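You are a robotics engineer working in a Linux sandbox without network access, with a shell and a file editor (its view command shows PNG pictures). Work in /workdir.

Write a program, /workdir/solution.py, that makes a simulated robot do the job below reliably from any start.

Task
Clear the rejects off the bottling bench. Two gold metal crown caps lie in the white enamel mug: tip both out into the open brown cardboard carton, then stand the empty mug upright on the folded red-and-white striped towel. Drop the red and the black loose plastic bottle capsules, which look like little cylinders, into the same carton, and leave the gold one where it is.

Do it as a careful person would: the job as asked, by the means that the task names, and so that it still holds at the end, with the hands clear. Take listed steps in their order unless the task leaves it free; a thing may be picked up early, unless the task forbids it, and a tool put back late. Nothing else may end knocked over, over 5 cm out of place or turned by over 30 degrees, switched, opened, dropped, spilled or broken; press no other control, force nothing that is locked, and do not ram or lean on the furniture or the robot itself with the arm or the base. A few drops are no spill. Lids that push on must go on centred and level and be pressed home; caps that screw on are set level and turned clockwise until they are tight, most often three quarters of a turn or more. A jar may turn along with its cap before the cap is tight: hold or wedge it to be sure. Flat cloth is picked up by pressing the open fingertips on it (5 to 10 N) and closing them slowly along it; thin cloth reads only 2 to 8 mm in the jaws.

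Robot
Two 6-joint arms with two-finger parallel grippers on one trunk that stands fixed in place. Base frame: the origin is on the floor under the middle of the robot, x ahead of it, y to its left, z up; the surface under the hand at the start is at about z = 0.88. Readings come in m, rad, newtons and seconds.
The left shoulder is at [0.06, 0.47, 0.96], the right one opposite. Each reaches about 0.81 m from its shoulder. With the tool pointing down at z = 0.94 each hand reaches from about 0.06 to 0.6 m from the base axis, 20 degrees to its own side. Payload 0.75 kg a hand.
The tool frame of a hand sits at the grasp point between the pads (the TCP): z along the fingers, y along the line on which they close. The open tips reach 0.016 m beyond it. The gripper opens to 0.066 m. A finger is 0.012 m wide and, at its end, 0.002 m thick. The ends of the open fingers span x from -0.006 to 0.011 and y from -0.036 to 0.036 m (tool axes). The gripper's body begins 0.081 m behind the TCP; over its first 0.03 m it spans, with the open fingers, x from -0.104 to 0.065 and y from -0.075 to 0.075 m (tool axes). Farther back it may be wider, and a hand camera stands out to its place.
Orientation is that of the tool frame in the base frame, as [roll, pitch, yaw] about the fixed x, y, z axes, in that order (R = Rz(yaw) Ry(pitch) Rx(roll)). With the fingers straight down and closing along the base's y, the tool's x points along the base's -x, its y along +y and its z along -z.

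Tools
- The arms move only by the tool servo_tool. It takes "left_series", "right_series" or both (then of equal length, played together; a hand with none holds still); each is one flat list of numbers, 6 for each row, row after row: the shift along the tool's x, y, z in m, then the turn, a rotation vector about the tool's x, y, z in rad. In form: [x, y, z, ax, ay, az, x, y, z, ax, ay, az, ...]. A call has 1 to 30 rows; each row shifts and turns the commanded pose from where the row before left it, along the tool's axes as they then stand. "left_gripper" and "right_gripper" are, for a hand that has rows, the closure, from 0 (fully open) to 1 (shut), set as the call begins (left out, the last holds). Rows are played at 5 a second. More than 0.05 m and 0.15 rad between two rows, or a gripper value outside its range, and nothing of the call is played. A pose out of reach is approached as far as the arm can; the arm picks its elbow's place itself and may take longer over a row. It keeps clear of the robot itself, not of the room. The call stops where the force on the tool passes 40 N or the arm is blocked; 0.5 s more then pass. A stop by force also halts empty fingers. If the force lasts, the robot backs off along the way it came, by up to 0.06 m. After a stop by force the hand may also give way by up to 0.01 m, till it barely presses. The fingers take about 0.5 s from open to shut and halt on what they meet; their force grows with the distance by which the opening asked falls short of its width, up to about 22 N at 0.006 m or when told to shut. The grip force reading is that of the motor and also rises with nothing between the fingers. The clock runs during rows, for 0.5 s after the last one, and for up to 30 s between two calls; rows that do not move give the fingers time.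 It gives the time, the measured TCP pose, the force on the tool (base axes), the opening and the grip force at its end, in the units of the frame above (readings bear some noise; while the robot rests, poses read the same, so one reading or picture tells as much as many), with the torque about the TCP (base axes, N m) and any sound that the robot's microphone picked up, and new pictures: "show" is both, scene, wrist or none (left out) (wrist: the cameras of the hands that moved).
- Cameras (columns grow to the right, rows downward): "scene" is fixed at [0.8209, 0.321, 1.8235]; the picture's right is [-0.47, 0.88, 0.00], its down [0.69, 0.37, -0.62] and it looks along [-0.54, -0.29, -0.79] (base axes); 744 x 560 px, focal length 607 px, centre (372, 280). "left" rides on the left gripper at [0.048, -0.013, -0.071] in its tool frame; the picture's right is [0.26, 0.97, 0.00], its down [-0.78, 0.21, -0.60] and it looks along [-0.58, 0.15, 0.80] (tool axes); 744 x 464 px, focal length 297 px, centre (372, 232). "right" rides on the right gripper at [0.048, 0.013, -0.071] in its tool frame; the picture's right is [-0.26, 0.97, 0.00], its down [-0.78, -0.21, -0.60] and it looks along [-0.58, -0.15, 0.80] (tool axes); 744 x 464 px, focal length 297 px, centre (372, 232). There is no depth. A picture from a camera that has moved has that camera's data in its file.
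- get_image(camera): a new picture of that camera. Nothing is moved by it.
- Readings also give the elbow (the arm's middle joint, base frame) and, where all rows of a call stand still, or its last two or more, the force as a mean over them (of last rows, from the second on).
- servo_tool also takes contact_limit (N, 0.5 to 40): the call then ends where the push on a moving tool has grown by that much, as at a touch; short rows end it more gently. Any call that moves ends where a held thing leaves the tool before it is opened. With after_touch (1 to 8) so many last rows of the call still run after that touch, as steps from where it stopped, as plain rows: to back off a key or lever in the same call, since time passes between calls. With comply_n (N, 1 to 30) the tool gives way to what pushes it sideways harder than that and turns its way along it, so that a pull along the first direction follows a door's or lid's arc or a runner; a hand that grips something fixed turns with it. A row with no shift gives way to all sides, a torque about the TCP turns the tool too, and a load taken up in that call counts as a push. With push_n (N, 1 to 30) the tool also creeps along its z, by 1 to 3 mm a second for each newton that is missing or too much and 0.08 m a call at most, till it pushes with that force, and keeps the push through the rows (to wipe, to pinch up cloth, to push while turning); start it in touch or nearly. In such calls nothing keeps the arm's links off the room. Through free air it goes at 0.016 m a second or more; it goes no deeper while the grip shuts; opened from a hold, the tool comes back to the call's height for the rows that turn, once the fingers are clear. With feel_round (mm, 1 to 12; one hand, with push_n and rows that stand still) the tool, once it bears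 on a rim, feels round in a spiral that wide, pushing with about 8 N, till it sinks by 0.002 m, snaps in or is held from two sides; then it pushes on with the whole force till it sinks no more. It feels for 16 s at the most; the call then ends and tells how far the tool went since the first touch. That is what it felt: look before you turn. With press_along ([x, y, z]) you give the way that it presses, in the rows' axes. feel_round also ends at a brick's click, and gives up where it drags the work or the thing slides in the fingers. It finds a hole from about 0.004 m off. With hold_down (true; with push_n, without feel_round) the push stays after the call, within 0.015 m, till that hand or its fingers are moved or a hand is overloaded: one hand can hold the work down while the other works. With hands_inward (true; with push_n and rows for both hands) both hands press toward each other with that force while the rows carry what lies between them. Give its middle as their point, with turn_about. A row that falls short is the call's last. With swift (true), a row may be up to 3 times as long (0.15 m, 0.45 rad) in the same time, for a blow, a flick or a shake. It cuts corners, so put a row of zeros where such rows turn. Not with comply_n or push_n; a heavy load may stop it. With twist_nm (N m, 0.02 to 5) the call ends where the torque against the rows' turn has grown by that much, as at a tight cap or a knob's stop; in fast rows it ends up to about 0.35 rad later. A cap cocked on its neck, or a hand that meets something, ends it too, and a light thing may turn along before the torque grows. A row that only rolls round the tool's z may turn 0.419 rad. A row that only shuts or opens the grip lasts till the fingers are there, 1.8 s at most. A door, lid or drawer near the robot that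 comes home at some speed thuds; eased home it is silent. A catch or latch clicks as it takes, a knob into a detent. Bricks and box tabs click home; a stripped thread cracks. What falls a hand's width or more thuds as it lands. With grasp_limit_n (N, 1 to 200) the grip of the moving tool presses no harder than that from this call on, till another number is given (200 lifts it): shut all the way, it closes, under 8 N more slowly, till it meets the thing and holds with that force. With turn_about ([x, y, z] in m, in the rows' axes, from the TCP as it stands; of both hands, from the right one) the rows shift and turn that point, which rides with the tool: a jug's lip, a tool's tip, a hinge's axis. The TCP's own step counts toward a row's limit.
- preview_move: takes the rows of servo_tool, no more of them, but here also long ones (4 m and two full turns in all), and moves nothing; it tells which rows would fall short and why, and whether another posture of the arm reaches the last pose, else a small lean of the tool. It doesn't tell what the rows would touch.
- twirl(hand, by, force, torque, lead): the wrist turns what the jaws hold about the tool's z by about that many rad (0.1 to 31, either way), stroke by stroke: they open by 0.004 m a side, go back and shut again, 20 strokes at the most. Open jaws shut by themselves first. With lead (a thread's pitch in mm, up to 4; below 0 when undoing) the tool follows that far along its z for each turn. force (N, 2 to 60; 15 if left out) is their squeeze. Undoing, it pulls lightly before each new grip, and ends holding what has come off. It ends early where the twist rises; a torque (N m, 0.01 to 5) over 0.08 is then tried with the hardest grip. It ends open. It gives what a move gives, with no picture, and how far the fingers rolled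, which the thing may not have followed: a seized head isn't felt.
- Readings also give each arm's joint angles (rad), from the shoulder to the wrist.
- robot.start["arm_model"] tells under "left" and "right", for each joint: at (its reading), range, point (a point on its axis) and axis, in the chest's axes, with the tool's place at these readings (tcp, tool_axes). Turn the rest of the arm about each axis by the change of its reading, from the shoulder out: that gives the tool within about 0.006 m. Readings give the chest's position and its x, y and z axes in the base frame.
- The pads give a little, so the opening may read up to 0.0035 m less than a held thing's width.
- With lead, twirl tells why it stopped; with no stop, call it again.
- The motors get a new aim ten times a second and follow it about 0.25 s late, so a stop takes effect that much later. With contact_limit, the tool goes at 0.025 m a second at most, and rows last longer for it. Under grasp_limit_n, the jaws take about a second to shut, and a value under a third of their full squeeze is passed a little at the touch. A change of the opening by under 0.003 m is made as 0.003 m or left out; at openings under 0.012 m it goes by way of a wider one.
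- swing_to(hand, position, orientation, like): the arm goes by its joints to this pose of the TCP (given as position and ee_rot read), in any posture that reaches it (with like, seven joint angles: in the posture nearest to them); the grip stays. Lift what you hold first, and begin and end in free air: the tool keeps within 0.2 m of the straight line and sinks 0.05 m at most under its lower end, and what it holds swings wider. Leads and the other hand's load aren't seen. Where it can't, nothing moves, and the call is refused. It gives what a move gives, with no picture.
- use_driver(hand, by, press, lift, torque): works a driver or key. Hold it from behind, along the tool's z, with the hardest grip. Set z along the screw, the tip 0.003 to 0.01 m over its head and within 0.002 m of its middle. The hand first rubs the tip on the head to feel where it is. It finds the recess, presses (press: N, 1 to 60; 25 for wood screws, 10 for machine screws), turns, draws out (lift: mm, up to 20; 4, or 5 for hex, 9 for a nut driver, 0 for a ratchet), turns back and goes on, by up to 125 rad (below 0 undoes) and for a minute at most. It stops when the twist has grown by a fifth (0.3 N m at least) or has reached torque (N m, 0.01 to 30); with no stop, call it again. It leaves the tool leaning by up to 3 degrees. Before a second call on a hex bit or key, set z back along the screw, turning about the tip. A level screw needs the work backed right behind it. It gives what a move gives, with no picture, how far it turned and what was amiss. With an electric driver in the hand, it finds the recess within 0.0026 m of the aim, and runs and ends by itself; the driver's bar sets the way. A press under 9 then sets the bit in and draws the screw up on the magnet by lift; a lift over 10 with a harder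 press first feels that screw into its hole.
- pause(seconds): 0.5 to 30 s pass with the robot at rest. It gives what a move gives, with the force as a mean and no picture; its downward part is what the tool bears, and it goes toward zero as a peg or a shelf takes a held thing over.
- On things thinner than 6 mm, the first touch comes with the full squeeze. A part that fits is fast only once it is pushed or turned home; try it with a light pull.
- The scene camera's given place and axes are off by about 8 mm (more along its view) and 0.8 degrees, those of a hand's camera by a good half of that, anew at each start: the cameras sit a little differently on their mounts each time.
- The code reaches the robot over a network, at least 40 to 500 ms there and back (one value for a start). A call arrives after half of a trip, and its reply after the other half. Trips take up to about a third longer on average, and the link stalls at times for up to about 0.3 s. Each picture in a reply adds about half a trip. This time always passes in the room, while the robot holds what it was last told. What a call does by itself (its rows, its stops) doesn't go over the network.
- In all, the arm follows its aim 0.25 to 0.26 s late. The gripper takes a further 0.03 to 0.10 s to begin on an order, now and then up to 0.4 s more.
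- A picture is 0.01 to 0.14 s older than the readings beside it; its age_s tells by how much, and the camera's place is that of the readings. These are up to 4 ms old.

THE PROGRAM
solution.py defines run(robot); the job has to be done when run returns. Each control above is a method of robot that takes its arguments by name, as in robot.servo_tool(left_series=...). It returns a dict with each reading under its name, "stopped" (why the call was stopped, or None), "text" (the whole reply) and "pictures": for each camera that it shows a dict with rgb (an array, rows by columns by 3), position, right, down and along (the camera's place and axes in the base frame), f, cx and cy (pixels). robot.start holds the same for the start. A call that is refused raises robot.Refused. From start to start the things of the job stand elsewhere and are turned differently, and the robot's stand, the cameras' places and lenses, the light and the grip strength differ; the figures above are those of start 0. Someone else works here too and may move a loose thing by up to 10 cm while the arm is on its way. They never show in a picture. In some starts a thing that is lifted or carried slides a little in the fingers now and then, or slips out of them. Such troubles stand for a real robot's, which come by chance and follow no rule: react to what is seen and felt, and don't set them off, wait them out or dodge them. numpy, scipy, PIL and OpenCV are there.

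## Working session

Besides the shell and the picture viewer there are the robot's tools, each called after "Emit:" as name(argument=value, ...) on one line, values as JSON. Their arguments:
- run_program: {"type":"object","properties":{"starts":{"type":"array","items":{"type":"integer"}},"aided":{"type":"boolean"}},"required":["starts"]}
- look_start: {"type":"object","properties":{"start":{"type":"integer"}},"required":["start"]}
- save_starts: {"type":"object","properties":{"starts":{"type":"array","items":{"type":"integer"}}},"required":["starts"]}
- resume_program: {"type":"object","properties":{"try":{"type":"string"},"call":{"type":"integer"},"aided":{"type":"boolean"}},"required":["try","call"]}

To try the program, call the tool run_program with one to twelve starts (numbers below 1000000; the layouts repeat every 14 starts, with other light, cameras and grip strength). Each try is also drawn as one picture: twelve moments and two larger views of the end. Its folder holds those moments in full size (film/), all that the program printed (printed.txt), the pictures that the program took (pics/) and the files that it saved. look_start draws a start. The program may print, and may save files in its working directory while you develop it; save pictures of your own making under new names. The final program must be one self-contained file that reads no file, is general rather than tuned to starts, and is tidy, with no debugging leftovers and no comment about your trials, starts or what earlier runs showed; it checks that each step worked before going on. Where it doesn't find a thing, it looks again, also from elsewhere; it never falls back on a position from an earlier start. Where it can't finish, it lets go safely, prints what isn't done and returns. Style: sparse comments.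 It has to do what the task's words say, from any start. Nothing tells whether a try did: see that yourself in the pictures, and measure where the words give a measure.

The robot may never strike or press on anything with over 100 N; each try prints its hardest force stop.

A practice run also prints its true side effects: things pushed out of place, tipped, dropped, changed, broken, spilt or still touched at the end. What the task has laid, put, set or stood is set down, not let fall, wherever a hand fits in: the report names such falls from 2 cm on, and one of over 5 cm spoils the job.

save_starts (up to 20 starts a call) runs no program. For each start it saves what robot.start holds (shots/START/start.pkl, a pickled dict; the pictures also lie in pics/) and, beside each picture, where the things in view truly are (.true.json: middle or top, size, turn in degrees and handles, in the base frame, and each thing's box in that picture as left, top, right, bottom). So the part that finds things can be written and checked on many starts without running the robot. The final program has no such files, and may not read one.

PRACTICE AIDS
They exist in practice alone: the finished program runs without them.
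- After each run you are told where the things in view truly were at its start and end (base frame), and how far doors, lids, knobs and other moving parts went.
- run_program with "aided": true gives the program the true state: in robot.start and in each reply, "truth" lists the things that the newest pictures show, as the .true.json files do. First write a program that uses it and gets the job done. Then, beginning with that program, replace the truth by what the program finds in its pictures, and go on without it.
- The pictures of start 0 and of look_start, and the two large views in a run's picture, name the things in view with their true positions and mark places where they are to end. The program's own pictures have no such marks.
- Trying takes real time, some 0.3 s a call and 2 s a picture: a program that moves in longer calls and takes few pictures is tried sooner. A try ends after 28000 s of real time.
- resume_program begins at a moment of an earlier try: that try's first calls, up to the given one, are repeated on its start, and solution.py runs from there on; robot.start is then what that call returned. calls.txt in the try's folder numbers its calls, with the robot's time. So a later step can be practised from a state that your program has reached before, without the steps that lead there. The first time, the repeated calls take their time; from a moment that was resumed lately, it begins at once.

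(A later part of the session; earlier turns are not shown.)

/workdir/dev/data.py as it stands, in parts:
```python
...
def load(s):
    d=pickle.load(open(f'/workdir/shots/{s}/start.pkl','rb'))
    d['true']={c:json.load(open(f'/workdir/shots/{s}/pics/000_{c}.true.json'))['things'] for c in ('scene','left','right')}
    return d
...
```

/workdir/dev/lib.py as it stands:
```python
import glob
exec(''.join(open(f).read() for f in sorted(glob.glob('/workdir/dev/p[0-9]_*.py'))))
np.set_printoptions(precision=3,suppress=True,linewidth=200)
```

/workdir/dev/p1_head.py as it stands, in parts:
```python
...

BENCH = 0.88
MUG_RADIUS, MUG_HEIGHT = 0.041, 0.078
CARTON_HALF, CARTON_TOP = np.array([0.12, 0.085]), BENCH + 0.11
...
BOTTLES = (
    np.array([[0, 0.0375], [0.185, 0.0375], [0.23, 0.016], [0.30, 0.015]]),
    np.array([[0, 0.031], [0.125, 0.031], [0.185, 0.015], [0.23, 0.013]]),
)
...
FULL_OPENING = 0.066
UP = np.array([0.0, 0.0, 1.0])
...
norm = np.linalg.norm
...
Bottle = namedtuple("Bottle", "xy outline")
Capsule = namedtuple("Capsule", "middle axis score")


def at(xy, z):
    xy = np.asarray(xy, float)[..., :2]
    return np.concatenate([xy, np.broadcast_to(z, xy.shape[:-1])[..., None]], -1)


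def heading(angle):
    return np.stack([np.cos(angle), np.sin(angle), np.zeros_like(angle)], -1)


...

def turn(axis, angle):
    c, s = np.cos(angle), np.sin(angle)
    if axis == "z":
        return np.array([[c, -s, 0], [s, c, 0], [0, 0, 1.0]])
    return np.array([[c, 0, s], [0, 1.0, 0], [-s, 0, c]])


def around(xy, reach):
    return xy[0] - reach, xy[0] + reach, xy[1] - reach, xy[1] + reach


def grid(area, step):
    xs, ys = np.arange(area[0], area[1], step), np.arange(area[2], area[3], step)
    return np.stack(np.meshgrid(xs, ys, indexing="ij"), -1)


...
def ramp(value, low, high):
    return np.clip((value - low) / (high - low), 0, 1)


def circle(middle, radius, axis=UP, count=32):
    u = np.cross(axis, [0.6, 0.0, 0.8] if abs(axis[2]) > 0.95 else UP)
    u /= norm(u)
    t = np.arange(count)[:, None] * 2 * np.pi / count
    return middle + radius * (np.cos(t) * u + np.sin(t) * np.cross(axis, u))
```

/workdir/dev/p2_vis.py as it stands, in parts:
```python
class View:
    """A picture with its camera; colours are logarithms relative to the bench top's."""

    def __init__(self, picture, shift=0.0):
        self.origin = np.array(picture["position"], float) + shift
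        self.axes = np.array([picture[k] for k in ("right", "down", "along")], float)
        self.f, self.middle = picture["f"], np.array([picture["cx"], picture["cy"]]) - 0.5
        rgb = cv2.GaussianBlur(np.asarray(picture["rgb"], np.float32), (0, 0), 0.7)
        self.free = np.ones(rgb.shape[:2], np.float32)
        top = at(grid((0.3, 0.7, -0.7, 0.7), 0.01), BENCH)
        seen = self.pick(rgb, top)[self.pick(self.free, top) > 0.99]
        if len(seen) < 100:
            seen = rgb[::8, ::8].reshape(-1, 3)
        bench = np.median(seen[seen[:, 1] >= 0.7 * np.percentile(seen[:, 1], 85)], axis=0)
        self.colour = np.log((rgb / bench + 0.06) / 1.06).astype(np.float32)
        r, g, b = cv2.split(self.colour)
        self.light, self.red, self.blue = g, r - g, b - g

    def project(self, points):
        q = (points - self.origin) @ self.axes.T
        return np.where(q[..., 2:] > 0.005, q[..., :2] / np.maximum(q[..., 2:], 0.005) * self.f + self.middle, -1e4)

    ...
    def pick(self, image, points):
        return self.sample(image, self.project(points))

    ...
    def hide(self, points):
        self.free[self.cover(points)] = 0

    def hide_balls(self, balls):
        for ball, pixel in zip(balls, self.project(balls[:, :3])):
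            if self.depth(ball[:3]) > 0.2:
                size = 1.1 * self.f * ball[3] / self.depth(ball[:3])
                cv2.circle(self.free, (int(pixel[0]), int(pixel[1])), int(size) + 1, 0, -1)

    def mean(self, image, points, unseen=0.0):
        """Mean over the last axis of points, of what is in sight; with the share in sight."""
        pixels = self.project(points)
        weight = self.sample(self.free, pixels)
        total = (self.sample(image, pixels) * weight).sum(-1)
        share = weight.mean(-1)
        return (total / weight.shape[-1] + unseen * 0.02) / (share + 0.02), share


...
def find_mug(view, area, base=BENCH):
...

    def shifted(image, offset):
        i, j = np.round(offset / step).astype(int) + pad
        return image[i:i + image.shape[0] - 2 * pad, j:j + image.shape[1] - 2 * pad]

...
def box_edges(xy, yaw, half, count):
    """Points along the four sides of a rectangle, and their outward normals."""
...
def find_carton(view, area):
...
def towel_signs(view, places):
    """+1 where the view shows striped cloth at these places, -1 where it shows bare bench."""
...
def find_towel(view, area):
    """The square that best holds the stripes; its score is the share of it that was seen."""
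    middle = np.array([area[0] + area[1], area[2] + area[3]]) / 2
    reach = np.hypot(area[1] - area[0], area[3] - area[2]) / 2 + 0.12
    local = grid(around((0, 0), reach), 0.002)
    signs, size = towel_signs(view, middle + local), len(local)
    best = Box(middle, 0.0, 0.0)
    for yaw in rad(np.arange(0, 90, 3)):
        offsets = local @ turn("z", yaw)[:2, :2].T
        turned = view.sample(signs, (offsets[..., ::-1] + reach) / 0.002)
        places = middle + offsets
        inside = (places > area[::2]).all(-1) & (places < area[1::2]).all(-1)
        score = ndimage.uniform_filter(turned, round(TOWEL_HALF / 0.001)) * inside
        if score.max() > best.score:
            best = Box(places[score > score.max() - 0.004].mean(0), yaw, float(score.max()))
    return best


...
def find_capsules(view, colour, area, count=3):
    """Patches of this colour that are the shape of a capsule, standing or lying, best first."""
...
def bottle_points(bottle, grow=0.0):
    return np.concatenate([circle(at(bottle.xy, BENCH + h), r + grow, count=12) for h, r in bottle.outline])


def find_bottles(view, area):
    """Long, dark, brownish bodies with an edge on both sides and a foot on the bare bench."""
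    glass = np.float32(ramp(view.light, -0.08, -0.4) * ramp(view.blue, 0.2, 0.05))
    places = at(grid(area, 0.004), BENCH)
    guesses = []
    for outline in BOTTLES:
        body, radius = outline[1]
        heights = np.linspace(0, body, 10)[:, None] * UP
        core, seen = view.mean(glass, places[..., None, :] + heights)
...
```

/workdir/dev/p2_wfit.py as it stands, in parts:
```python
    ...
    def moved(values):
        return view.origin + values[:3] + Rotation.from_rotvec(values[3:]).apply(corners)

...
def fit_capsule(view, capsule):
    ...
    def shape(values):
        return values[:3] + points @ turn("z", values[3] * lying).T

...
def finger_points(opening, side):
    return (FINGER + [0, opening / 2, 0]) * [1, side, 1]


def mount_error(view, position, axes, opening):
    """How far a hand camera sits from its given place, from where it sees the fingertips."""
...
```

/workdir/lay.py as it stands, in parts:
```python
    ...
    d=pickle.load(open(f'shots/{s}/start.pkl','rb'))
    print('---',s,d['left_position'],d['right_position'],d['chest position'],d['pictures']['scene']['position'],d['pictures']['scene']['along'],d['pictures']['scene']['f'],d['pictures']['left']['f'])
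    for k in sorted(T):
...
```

View /tmp/a.png

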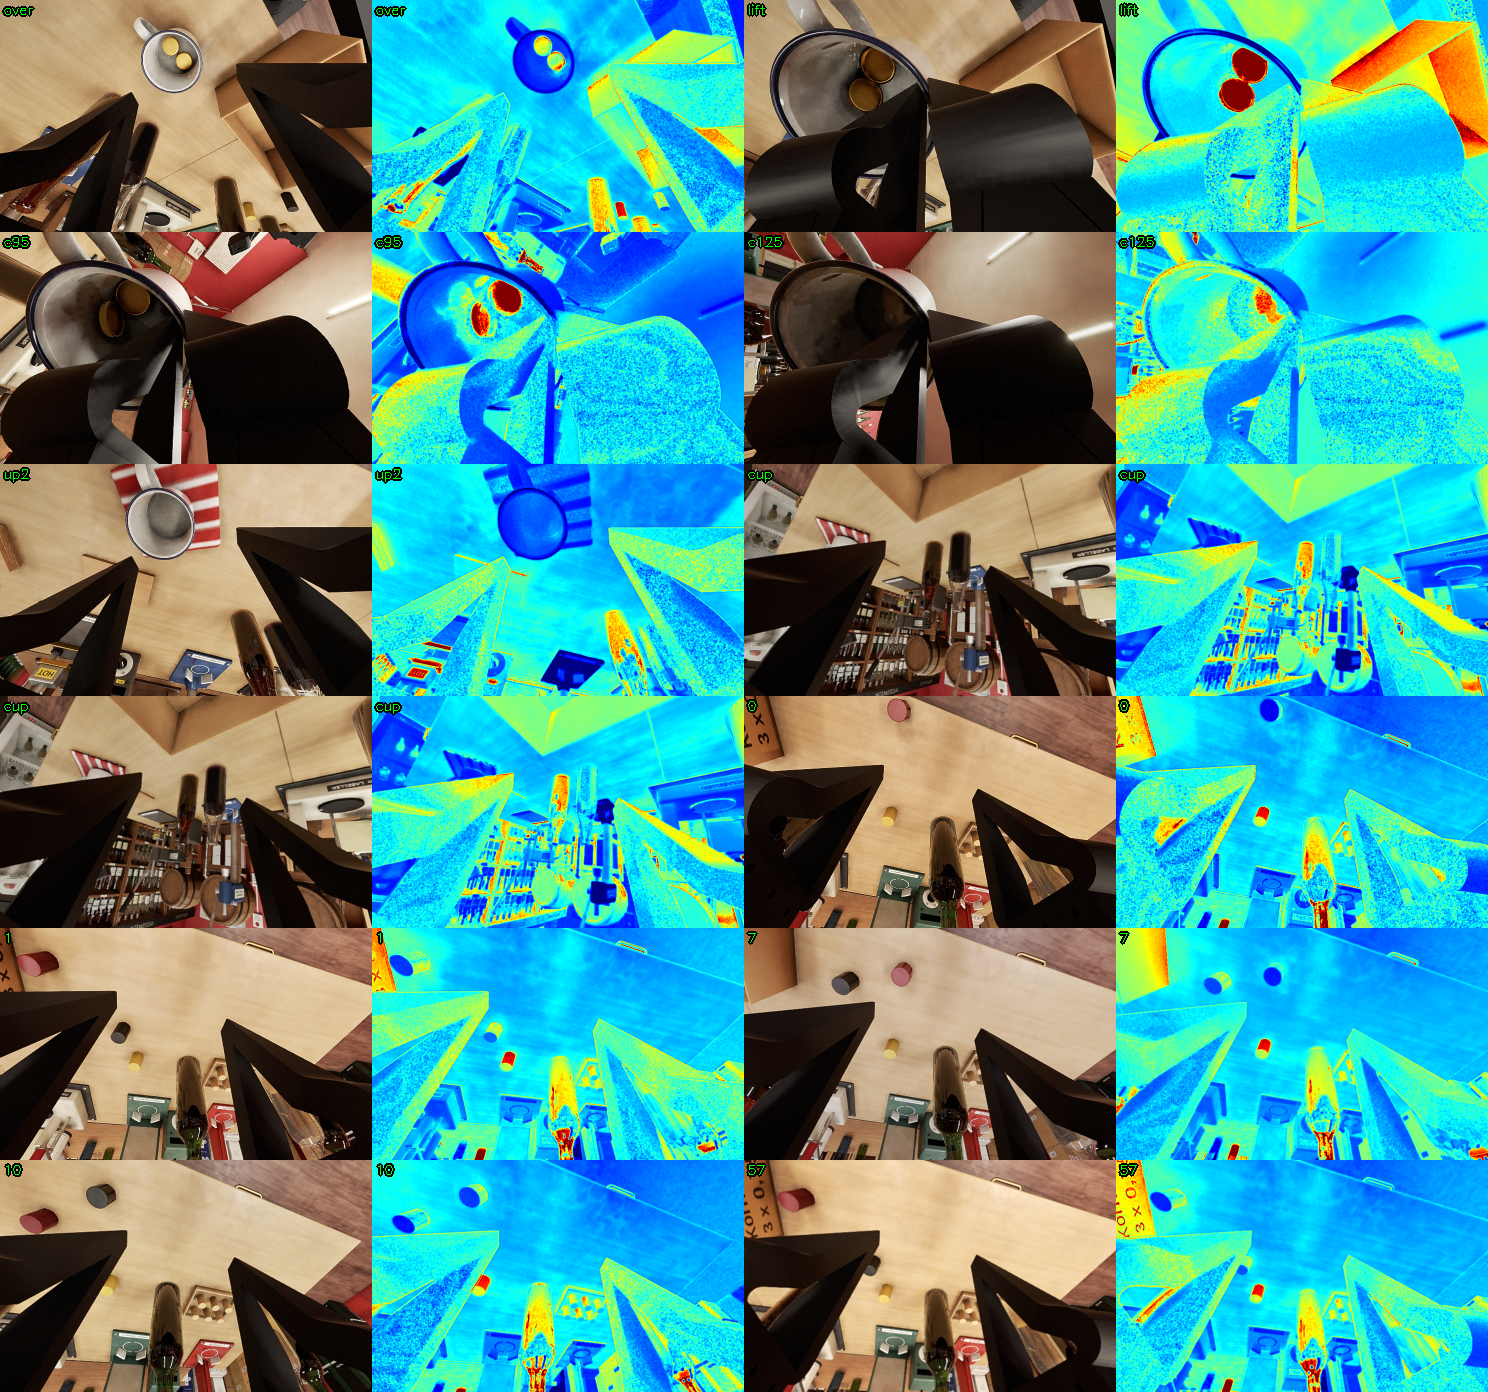

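```bash
cd /workdir/dev; cat > p3_kin.py <<'E'
def hand_balls(opening):
    """The hand as balls (x, y, z, radius) in the tool frame."""
    finger = ((0.011, 0.002, 0.006), (0.0, 0.003, 0.008), (-0.014, 0.005, 0.011), (-0.03, 0.008, 0.015),
              (-0.048, 0.013, 0.02), (-0.068, 0.018, 0.025))
    balls = [(0.002, side * (opening / 2 + y), z, r) for side in (-1, 1) for z, y, r in finger]
    balls += [(x, y, -0.102, 0.021) for y in np.linspace(-0.085, 0.085, 7) for x in (-0.01, 0.01)]
    balls += [(-0.085, 0, -0.112, 0.033), (-0.045, 0, -0.115, 0.024), (0.052, 0, -0.078, 0.024)]
    balls += [(0, 0, -0.13, 0.04), (0, 0, -0.165, 0.04), (0, 0, -0.2, 0.042)]
    return np.array(balls)


def shifted(pose, shift):
    return pose + np.pad(shift, (0, 3))


class Linkage:
    """An arm's geometry. A pose is (x, y, z, lean outward, lean to the left, roll): the angles
    count from a tool that points straight down, in the vertical plane through the shoulder."""

    def __init__(self, start, side):
        model = start["arm_model"][side]
        points = np.array(model["point"]) + start["chest position"]
        self.shoulder = points[1]
        upper = points[3] - points[1]
        self.upper, self.fore = norm(upper), norm(points[5] - points[3])
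        self.hand = norm(np.array(model["tcp"]) - model["point"][5])
        self.most_slope = np.arctan2(upper[0], upper[2]) + model["range"][1][1] - model["at"][1]
        self.most_bend = model["range"][5][1]

    def bearing(self, point):
        return np.arctan2(point[..., 1] - self.shoulder[1], point[..., 0] - self.shoulder[0])

    def frames(self, poses):
        swing = Rotation.from_rotvec(poses[..., [4, 3, 3]] * [1, -1, 0])
        down = Rotation.from_rotvec([0, np.pi, 0]) * Rotation.from_rotvec(poses[..., 5:] * UP)
        return (Rotation.from_rotvec(self.bearing(poses)[..., None] * UP) * swing * down).as_matrix()

    def pose_of(self, position, frame):
        tip = turn(-self.bearing(position)) @ frame[:, 2]
        pose = np.r_[position, np.arctan2(norm(tip[:2]), -tip[2]) * tip[:2] / max(norm(tip[:2]), 1e-9), 0]
        rest = self.frames(pose).T @ frame
        pose[5] = np.arctan2(rest[1, 0], rest[0, 0])
        return pose

    def bringing(self, point, target, lean=0.0, roll=0.0, slew=0.0):
        """The pose that brings a point of the tool frame to the target, leaning slew off the plane."""
        pose = np.r_[target, lean * np.cos(slew), lean * np.sin(slew), roll - slew]
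        for _ in range(3):
            pose[:3] = target - self.frames(pose) @ point
        return pose

    def joints(self, position, frame):
        wrist = position - frame[..., 2] * self.hand
        line = wrist - self.shoulder
        length = norm(line, axis=-1, keepdims=True)
        along = (length ** 2 + self.upper ** 2 - self.fore ** 2) / (2 * length)
        lift = UP - line * line[..., 2:] / length ** 2
        lift *= np.sqrt(np.maximum(self.upper ** 2 - along ** 2, 0)) / norm(lift, axis=-1, keepdims=True)
        return self.shoulder + line * along / length + lift, wrist

    def reaches(self, poses):
        frames = self.frames(poses)
        elbow, wrist = self.joints(poses[..., :3], frames)
        out = heading(self.bearing(poses))
        slope = np.arctan2(((elbow - self.shoulder) * out).sum(-1), elbow[..., 2] - self.shoulder[2])
        bend = np.arccos(np.clip(((wrist - elbow) * frames[..., 2]).sum(-1) / self.fore, -1, 1))
        return ((norm(wrist - self.shoulder, axis=-1) < self.upper + self.fore - 0.022)
                & (((wrist - self.shoulder) * out).sum(-1) > 0.08) & (slope < self.most_slope - 0.08)
                & (bend < self.most_bend - 0.1) & ((bend > 0.5) | (np.abs(poses[..., 4]) < 0.02)))

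    def raised(self, pose, height, pull):
        """The pose lifted to this height and drawn towards the shoulder, leaning as reach requires."""
        pose = shifted(pose, max(height - pose[2], 0) * UP - pull * heading(self.bearing(pose)))
        options = pose + np.outer(np.arange(0, max(0.9 - pose[3], 0.01), 0.08), np.eye(6)[3])
        return options[self.reaches(options).argmax()]

    def path(self, poses, pace=1.0):
        steps = [poses[0][None]]
        for first, second in zip(poses, poses[1:]):
            angle = norm(second[3:] - first[3:]) + abs(self.bearing(second) - self.bearing(first))
            count = int(max(norm(second[:3] - first[:3]) / 0.03, angle / 0.09) / pace) + 1
            steps.append(np.linspace(first, second, count + 1)[1:])
        return np.concatenate(steps)

    def balls(self, position, frame, tool):
        elbow, wrist = self.joints(position, frame)
        links = np.concatenate([np.linspace(wrist, elbow, 8, axis=-2), np.linspace(elbow, self.shoulder, 8, axis=-2)], -2)
        middles = np.concatenate([position[..., None, :] + tool[:, :3] @ frame.swapaxes(-1, -2), links], -2)
        return middles, np.append(tool[:, 3], np.full(16, 0.042))


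E
cat > p4_arm.py <<'E'
class Trouble(Exception):
    """A step didn't work out."""


class Arm(Linkage):
    """One arm with its camera. The soft joints trail their command by what trim makes up for."""

    def __init__(self, robot, side):
        super().__init__(robot.start, side)
        self.robot, self.side = robot, side
        self.load = np.zeros((0, 4))
        self.mount_errors, self.bench_colour = [], None
        self.read(robot.start)
        self.take_over()
        self.bench_colour = self.view(robot.start["pictures"][side]).bench_colour

    def read(self, reply):
        self.position = np.array(reply[self.side + "_position"])
        self.frame = Rotation.from_euler("xyz", reply[self.side + "_ee_rot"]).as_matrix()
        self.opening = reply[self.side + "_opening"]
        self.push = reply.get(self.side + "_mean force", reply[self.side + "_ft_force"])[2]

    def take_over(self):
        self.pose, self.trim = self.pose_of(self.position, self.frame), np.zeros(3)
        self.command = self.pose.copy()

    def tool(self, opening=None):
        return np.concatenate([hand_balls(self.opening if opening is None else opening), self.load])

    def move(self, *poses, pace=1.0, rest=0, opening=None, **options):
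        steps = self.path([self.command, *(shifted(pose, self.trim) for pose in poses)], pace)
        frames = self.frames(steps)
        back = frames[:-1].swapaxes(1, 2)
        rows = [np.r_[frame @ shift, Rotation.from_matrix(frame @ following).as_rotvec()]
                for frame, shift, following in zip(back, np.diff(steps[:, :3], axis=0), frames[1:])]
        rows += [np.zeros(6)] * rest
        if opening is not None:
            options[self.side + "_gripper"] = 1 - opening / FULL_OPENING
        for first in range(0, len(rows), 30):
            reply = self.robot.servo_tool(**{self.side + "_series": np.ravel(rows[first:first + 30]).tolist()}, **options)
            self.read(reply)
            if reply["stopped"] or "out of reach" in reply["text"]:
                self.take_over()
                raise Trouble(f"the {self.side} arm was stopped ({reply['stopped'] or 'out of reach'})")
        self.command = steps[-1]
        if poses:
            self.pose = poses[-1].copy()

    def settle(self, within=0.0025):
        for _ in range(4):
            error = self.pose[:3] - self.position
            if norm(error) < within:
                break
            self.trim = np.clip(self.trim + error, -0.04, 0.04)
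            self.move(self.pose, rest=1)

    def grip(self, opening, force=200):
        self.move(rest=6, opening=opening, grasp_limit_n=force)

    def look(self):
        return self.view(self.robot.get_image(camera=self.side)["pictures"][self.side])

    def view(self, picture):
        if self.opening > 0.055:
            error = mount_error(View(picture, self.bench_colour), self.position, self.frame, self.opening)
            if error is not None:
                self.mount_errors.append(error)
        view = View(picture, self.bench_colour)
        if self.mount_errors:
            view.origin += self.frame @ np.median(self.mount_errors, axis=0)
        for side in (-1, 1):
            view.hide(self.position + finger_points(self.opening, side) @ self.frame.T)
        return view


E
cat > p5_room.py <<'E'
class Room:
    """What stands on the bench, and motions that keep clear of it."""

    def __init__(self):
        self.carton, self.bottles, self.things = None, [], {}

    def gaps(self, arm, poses, tool, droop=0.0):
        """For each pose, the least gap between the arm and each obstacle."""
        middles, radii = arm.balls(poses[:, :3], arm.frames(poses), tool)
        xy, z = middles[..., :2], middles[..., 2] - droop
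        posts = [Post(bottle.xy, radius, BENCH + height) for bottle in self.bottles for height, radius in bottle.outline[1:]]
        posts += [post for thing in self.things.values() for post in thing]
        gaps = [np.hypot(np.maximum(norm(xy - post.xy, axis=-1) - post.radius, 0), np.maximum(z - post.top, 0))
                for post in posts]
        gaps.append(z - BENCH + (xy[..., 0] < BENCH_EDGE))
        if self.carton:
            gaps.append(np.hypot(depth_inside(self.carton, CARTON_HALF, xy), np.maximum(z - CARTON_TOP, 0)))
        return (np.array(gaps) - radii).min(-1).T

    def choose(self, arm, plans, what, opening=None):
        """Of plans (price, poses), the poses with the least price and risk."""
        best, tool = (np.inf, None), arm.tool(opening)
        for price, poses in sorted(plans, key=lambda plan: plan[0]):
            if price > best[0]:
                break
            steps = arm.path(poses, 0.7)
            if arm.reaches(steps).all():
                gaps = self.gaps(arm, steps, tool).min(0)
                cost = price + np.exp(-gaps / 0.012).sum()
                if gaps.min() > 0 and cost < best[0]:
                    best = cost, poses
        if best[1] is None:
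            raise Trouble(f"there is no clear way to {what}")
        return best[1]

    def travel(self, arm, goal, **options):
        routes = [[]]
        for height in (1.05, 1.1, 1.15, 1.2, 1.26):
            for pull in (0, 0.07, 0.14):
                first, second = arm.raised(arm.pose, height, pull), arm.raised(goal, height, pull)
                routes += [[first], [second], [first, second]]
        best, tool = (np.inf, None), arm.tool(max(arm.opening, options.get("opening", 0)))
        for route in routes:
            steps = arm.path([arm.pose, *route, goal])
            price = 0.02 * len(steps)
            if price < best[0] and arm.reaches(steps[2:]).all():
                gaps = self.gaps(arm, steps, tool, droop=0.02)
                cost = price + np.exp(-gaps / 0.012).sum()
                if (gaps >= np.minimum(gaps[[0, -1]].min(0) - 0.003, 0.005)).all() and cost < best[0]:
                    best = cost, route
        if best[1] is None:
            raise Trouble(f"there is no clear route for the {arm.side} arm")
        arm.move(*best[1], goal, **options)


E
python3 - <<'E'
import re
p='/workdir/dev/p1_head.py';s=open(p).read()
s=s.replace("BENCH = 0.88\n","BENCH, BENCH_EDGE = 0.88, 0.2\n")
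a=s.index("def turn(");b=s.index("def around(")
s=s[:a]+'''def turn(angle):
    c, s = np.cos(angle), np.sin(angle)
    return np.array([[c, -s, 0], [s, c, 0], [0, 0, 1.0]])


def depth_inside(box, half, xy):
    """How far inside a box's outline these places lie; negative outside it."""
    beyond = np.abs((xy[..., :2] - box.xy) @ turn(box.yaw)[:2, :2]) - half
    return -norm(np.maximum(beyond, 0), axis=-1) - np.minimum(beyond.max(-1), 0)


'''+s[b:]
s=s.replace('Capsule = namedtuple("Capsule", "middle axis score")\n','Capsule = namedtuple("Capsule", "middle axis score")\nPost = namedtuple("Post", "xy radius top")\n')
open(p,'w').write(s)
for p in ('p2_vis.py','p2_wfit.py'):
    p='/workdir/dev/'+p;s=open(p).read()
    s=s.replace('turn("z", ','turn(')
    open(p,'w').write(s)
p='/workdir/dev/p2_vis.py';s=open(p).read()
s=s.replace('''    def __init__(self, picture, shift=0.0):
        self.origin = np.array(picture["position"], float) + shift''','''    def __init__(self, picture, bench_colour=None):
        self.origin = np.array(picture["position"], float)''')
a=s.index("        top = at(grid((0.3, 0.7, -0.7");b=s.index("        r, g, b = cv2.split")
s=s[:a]+'''        if bench_colour is None:
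            top = at(grid((0.25, 0.7, -0.7, 0.7), 0.01), BENCH)
            seen = self.pick(rgb, top)[self.pick(self.free, top) > 0.99]
            bench_colour = np.median(seen[seen[:, 1] >= 0.7 * np.percentile(seen[:, 1], 85)], axis=0)
        self.bench_colour = bench_colour
        self.colour = np.log((rgb / bench_colour + 0.06) / 1.06).astype(np.float32)
'''+s[b:]
a=s.index("    def hide_balls(");b=s.index("    def mean(")
s=s[:a]+'''    def hide_balls(self, middles, radii):
        for pixel, depth, radius in zip(self.project(middles), self.depth(middles), radii):
            if depth > 0.2:
                cv2.circle(self.free, (int(pixel[0]), int(pixel[1])), int(1.1 * self.f * radius / depth) + 1, 0, -1)

'''+s[b:]
s=s.replace("def shifted(image, offset)","def moved(image, offset)").replace("shifted(","moved(")
s=s.replace("signs, size = towel_signs(view, middle + local), len(local)","signs = towel_signs(view, middle + local)")
a=s.index("def find_bottles(")
s=s[:a]+'''def bottle_scores(view, glass, places, outline):
    """Long, dark, brownish bodies with an edge on both sides and a foot on the bare bench."""
    body, radius = outline[1]
    heights = np.linspace(0, body, 10)[:, None] * UP
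    core, seen = view.mean(glass, places[..., None, :] + heights)
    likely, score = (core > 0.55) & (seen > 0.3), np.zeros(core.shape)
    if not likely.any():
        return score
    feet = places[likely][:, None, :]
    facing = np.arctan2(view.origin[1] - feet[..., 1], view.origin[0] - feet[..., 0])
    arc = np.linspace(-1.2, 1.2, 10)
    parts = []
    for angle, lift in ((arc, 0), (np.pi / 2, heights), (-np.pi / 2, heights), (np.pi + arc, body * UP)):
        inner, outer = (feet + lift + heading(facing + angle) * (radius + d) for d in (-0.006, 0.005))
        seen = view.pick(view.free, outer)
        edge = ramp(view.pick(view.light, outer) - view.pick(view.light, inner), 0.04, 0.25)
        if angle is arc:
            edge *= ramp(view.pick(view.light, outer), -0.6, -0.35)
        parts.append((edge * seen + 0.45 * (1 - seen)).mean(-1))
    foot, left, right, shoulder = parts
    score[likely] = core[likely] * np.sqrt(foot) * (left + right + np.minimum(left, right) + shoulder) / 4
    return score * np.sqrt(radius / BOTTLES[1][0, 1])


def find_bottles(view, area):
    """The bottles, which are then hidden in the view."""
    glass = np.float32(ramp(view.light, -0.08, -0.4) * ramp(view.blue, 0.2, 0.05))
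    places, bottles = at(grid(area, 0.004), BENCH), []
    while len(bottles) < 7:
        scores = np.array([bottle_scores(view, glass, places, outline) for outline in BOTTLES])
        for bottle in bottles:
            scores *= norm(places[..., :2] - bottle.xy, axis=-1) > 0.06
        kind, i, j = np.unravel_index(scores.argmax(), scores.shape)
        if scores[kind, i, j] < 0.4:
            break
        bottles.append(Bottle(places[i, j, :2], BOTTLES[kind]))
        view.hide(bottle_points(bottles[-1], -0.003))
    return bottles


'''
open(p,'w').write(s)
E
cat > t_scene.py <<'E'
import sys,time;sys.path.insert(0,'/workdir/dev')
from lib import *;from data import *;from show import sheet
def scene(d):
    v=View(d['pictures']['scene'])
    for side in ('left','right'):
        k=Linkage(d,side);v.hide_balls(*k.balls(np.array(d[side+'_position']),Rotation.from_euler('xyz',d[side+'_ee_rot']).as_matrix(),hand_balls(.066)))
    return v
def true_bottles(s):
    m=np.array(get(s,'enamel mug')[0]['centre'][:2])
    return m+np.array([[.175,.415],[.19,.745],[.19,-.005],[.19,.095]])
if __name__=='__main__':
  np.set_printoptions(precision=0)
  for s in STARTS[int(sys.argv[1]):int(sys.argv[2])]:
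    d=load(s);v=scene(d)
    mug=np.array(get(s,'enamel mug')[0]['centre'][:2])+[0,.016];C=get(s,'empty waste carton')[0];T=get(s,'folded tea towel')[0]
    caps=np.array(sorted(c['centre'][:2] for c in get(s,'shrink capsule')))[:2]
    c=find_carton(v,(.24,.66,-.3,.4));e=c.xy-C["centre"][:2]
    out=f'{s:3d} e{e*1000}'
    v.hide(np.concatenate([at(box_edges(c.xy,c.yaw,CARTON_HALF+.003,4)[0],z) for z in (BENCH,CARTON_TOP)]))
    t=time.time();B=find_bottles(v,(.3,.76,-.45,.75));TB=true_bottles(s)
    out+=f' {time.time()-t:.1f}s B '+' '.join((f'{norm(TB-b.xy+e,axis=1).argmin()}{"" if b.outline is BOTTLES[0] else "s"}:{norm(TB-b.xy+e,axis=1).min()*1000:.0f}' if norm(TB-b.xy+e,axis=1).min()<.05 else f'FALSE{(b.xy-e-mug)*100}') for b in B)
    for col in ('red','black'):
        f=find_capsules(v,col,(.24,.66,0,.7))
        out+=f' {col[0]} '+' '.join(f'[{norm(caps-k.middle[:2]+e,axis=1).min()*1000:.0f} {k.score*100:.0f}{"" if k.axis[2] else "L"}]' for k in f[:2])
    print(out)
E
python3 t_scene.py 0 20 > /tmp/o1 & python3 t_scene.py 20 40 > /tmp/o2; wait; cat /tmp/o1 /tmp/o2
```

```text
  0 e[-18.   3.] 0.3s B 0:3 3s:7 2s:3 r [2 88] b [4 82] [273 16]
  1 e[22.  9.] 0.4s B 0:5 3s:4 2s:0 1s:7 r [6 66] [330 29L] b [6 48] [299 36]
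  2 e[13.  6.] 0.5s B 0:6 2s:6 1s:5 3s:3 r [4 72] [105 22] b [2 69] [305 0]
  3 e[ 1. -3.] 0.4s B 0:1 2s:5 3s:7 1s:14 r [1 71] b [5 76] [261 34L]
  4 e[ -2. -15.] 0.5s B 0:4 3s:6 2s:7 FALSE[15. 76.] r [4 75] [231 11L] b [5 80] [284 52]
  5 e[-11. -10.] 0.5s B 0:5 2s:7 1:4 3s:9 r [7 65] [241 14L] b [11 68]
  6 e[-9.  3.] 0.3s B 0:4 2s:7 3s:5 r [2 80] [228 53] b [2 81] [225 51]
  7 e[ 6. 33.] 0.3s B 3s:3 2s:5 0:2 r [2 82] [99 9] b [0 79] [174 47]
  8 e[12. 15.] 0.3s B 0:4 3s:3 2s:2 r [3 83] [144 17] b [4 75] [241 0]
  9 e[  5. -11.] 0.6s B 0:7 2s:16 1:10 r [6 69L] [230 17] b [5 71L] [293 53]
 10 e[-1. 12.] 0.6s B 0:2 1:13 2s:7 3s:6 FALSE[ 2. -3.] r [1 71] b [10 74L] [166 52]
 11 e[-3. -2.] 0.6s B 1:10 2s:3 3s:5 0:6 FALSE[  7. -31.] r [7 2] b [5 33] [380 30L]
 12 e[2. 6.] 0.8s B 0:16 1s:10 2s:10 3s:14 r [13 69L] [190 9] b [11 76L] [207 54]
 13 e[-10.  -4.] 0.5s B 0:5 2s:7 1:4 3s:1 r [25 57L] b [10 79L] [222 0]
 14 e[-18.  -9.] 0.3s B 0:1 3s:2 2s:9 r [6 78] b [3 73]
 15 e[-23.  23.] 0.3s B 0:10 3s:4 2s:9 r [7 75] b [7 76] [117 35]
 16 e[16. -3.] 0.4s B 3s:13 0:12 2s:9 1:12 r [8 71] b [8 69] [89 33L]
 17 e[22. -6.] 0.5s B 2s:0 0:8 3s:0 FALSE[ 23. -15.] FALSE[ 14. -14.] r [2 74] [150 0] b [1 77] [245 54]
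 18 e[-13.  15.] 0.7s B 0:5 2s:4 3s:5 FALSE[ 30. -12.] 1:7 FALSE[ 23. -13.] r [4 76] b [290 42] [15 34]
 19 e[ 19. -21.] 0.7s B 0:8 2s:12 1:4 3s:11 FALSE[17. 97.] r [3 68] [297 13] b [16 74]
 20 e[-30.  31.] 0.6s B 0:11 2s:10 FALSE[ 24. -22.] FALSE[ 15. -24.] 3s:8 r [12 65] [73 0] b [8 78]
 21 e[-14.  -6.] 0.5s B 3s:11 0:8 1:8 2s:12 r [9 71] b [7 69]
 22 e[-1. -2.] 0.8s B 0:10 2s:3 3s:7 1s:9 FALSE[19. 22.] FALSE[29. 17.] r [6 74] b [7 75] [478 0]
 23 e[-3. -2.] 0.7s B 1:15 0:2 2s:1 3s:9 r [8 66] b [6 75] [297 45]
 24 e[-10. -19.] 0.5s B 0:7 1:14 3s:6 2s:16 r [4 75] b [13 71]
 25 e[ 9. -4.] 0.6s B 0:8 1:18 2s:4 3s:11 r [7 76] [157 15] b [13 73L] [150 55]
 26 e[-18.   5.] 0.5s B 0:5 2s:7 1:8 3s:10 r [7 65] [234 12L] b [11 72] [268 23L]
 27 e[ 8. 24.] 0.3s B 2s:7 3s:3 0:4 r [3 81] b [8 82] [157 48]
 28 e[ 6. -7.] 0.3s B 0:5 3s:12 2s:4 1:12 r [5 90] b [132 44] [53 33L]
 29 e[ 2. 12.] 0.4s B 0:5 3s:4 2s:4 1s:9 r [2 82] b [307 54] [264 40L]
 30 e[ 11. -10.] 0.6s B 0:3 1:0 2s:2 3s:7 r [6 70] [213 15] b [5 69] [203 52]
 31 e[-8.  0.] 0.3s B 3s:3 2s:6 0s:41 r [3 82] b [4 82] [177 30L]
 32 e[ 3. 14.] 0.4s B 0:0 1:13 3s:5 2s:1 r [2 75] [267 18] b [5 78] [143 32]
 33 e[ -2. -37.] 0.8s B 0:6 2s:16 1:9 3s:21 FALSE[ 1. -4.] r [7 66] b [12 67]
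 34 e[-1. 35.] 0.4s B 0:11 2s:10 1:33 3s:7 r [25 73L] b [5 67]
 35 e[13.  8.] 0.4s B 0:12 1:23 2s:4 r [18 72L] b [2 74] [130 54]
 36 e[ 7. -8.] 0.6s B 1:9 0:7 2s:5 3s:9 FALSE[  4. -22.] r [4 74] b [249 55] [6 52]
 37 e[  8. -31.] 0.8s B 0:5 2s:6 3s:13 1s:19 FALSE[17. 81.] r [5 69] [245 18] b [8 71] [101 0]
 38 e[11.  3.] 0.4s B 3s:5 2s:4 0:5 1:7 r [4 66] b [2 72] [299 59L]
 39 e[ 13. -17.] 0.6s B 3s:11 0:9 FALSE[26. -6.] 2:41 1s:18 r [4 72] [163 14] b [8 76] [153 52]
```

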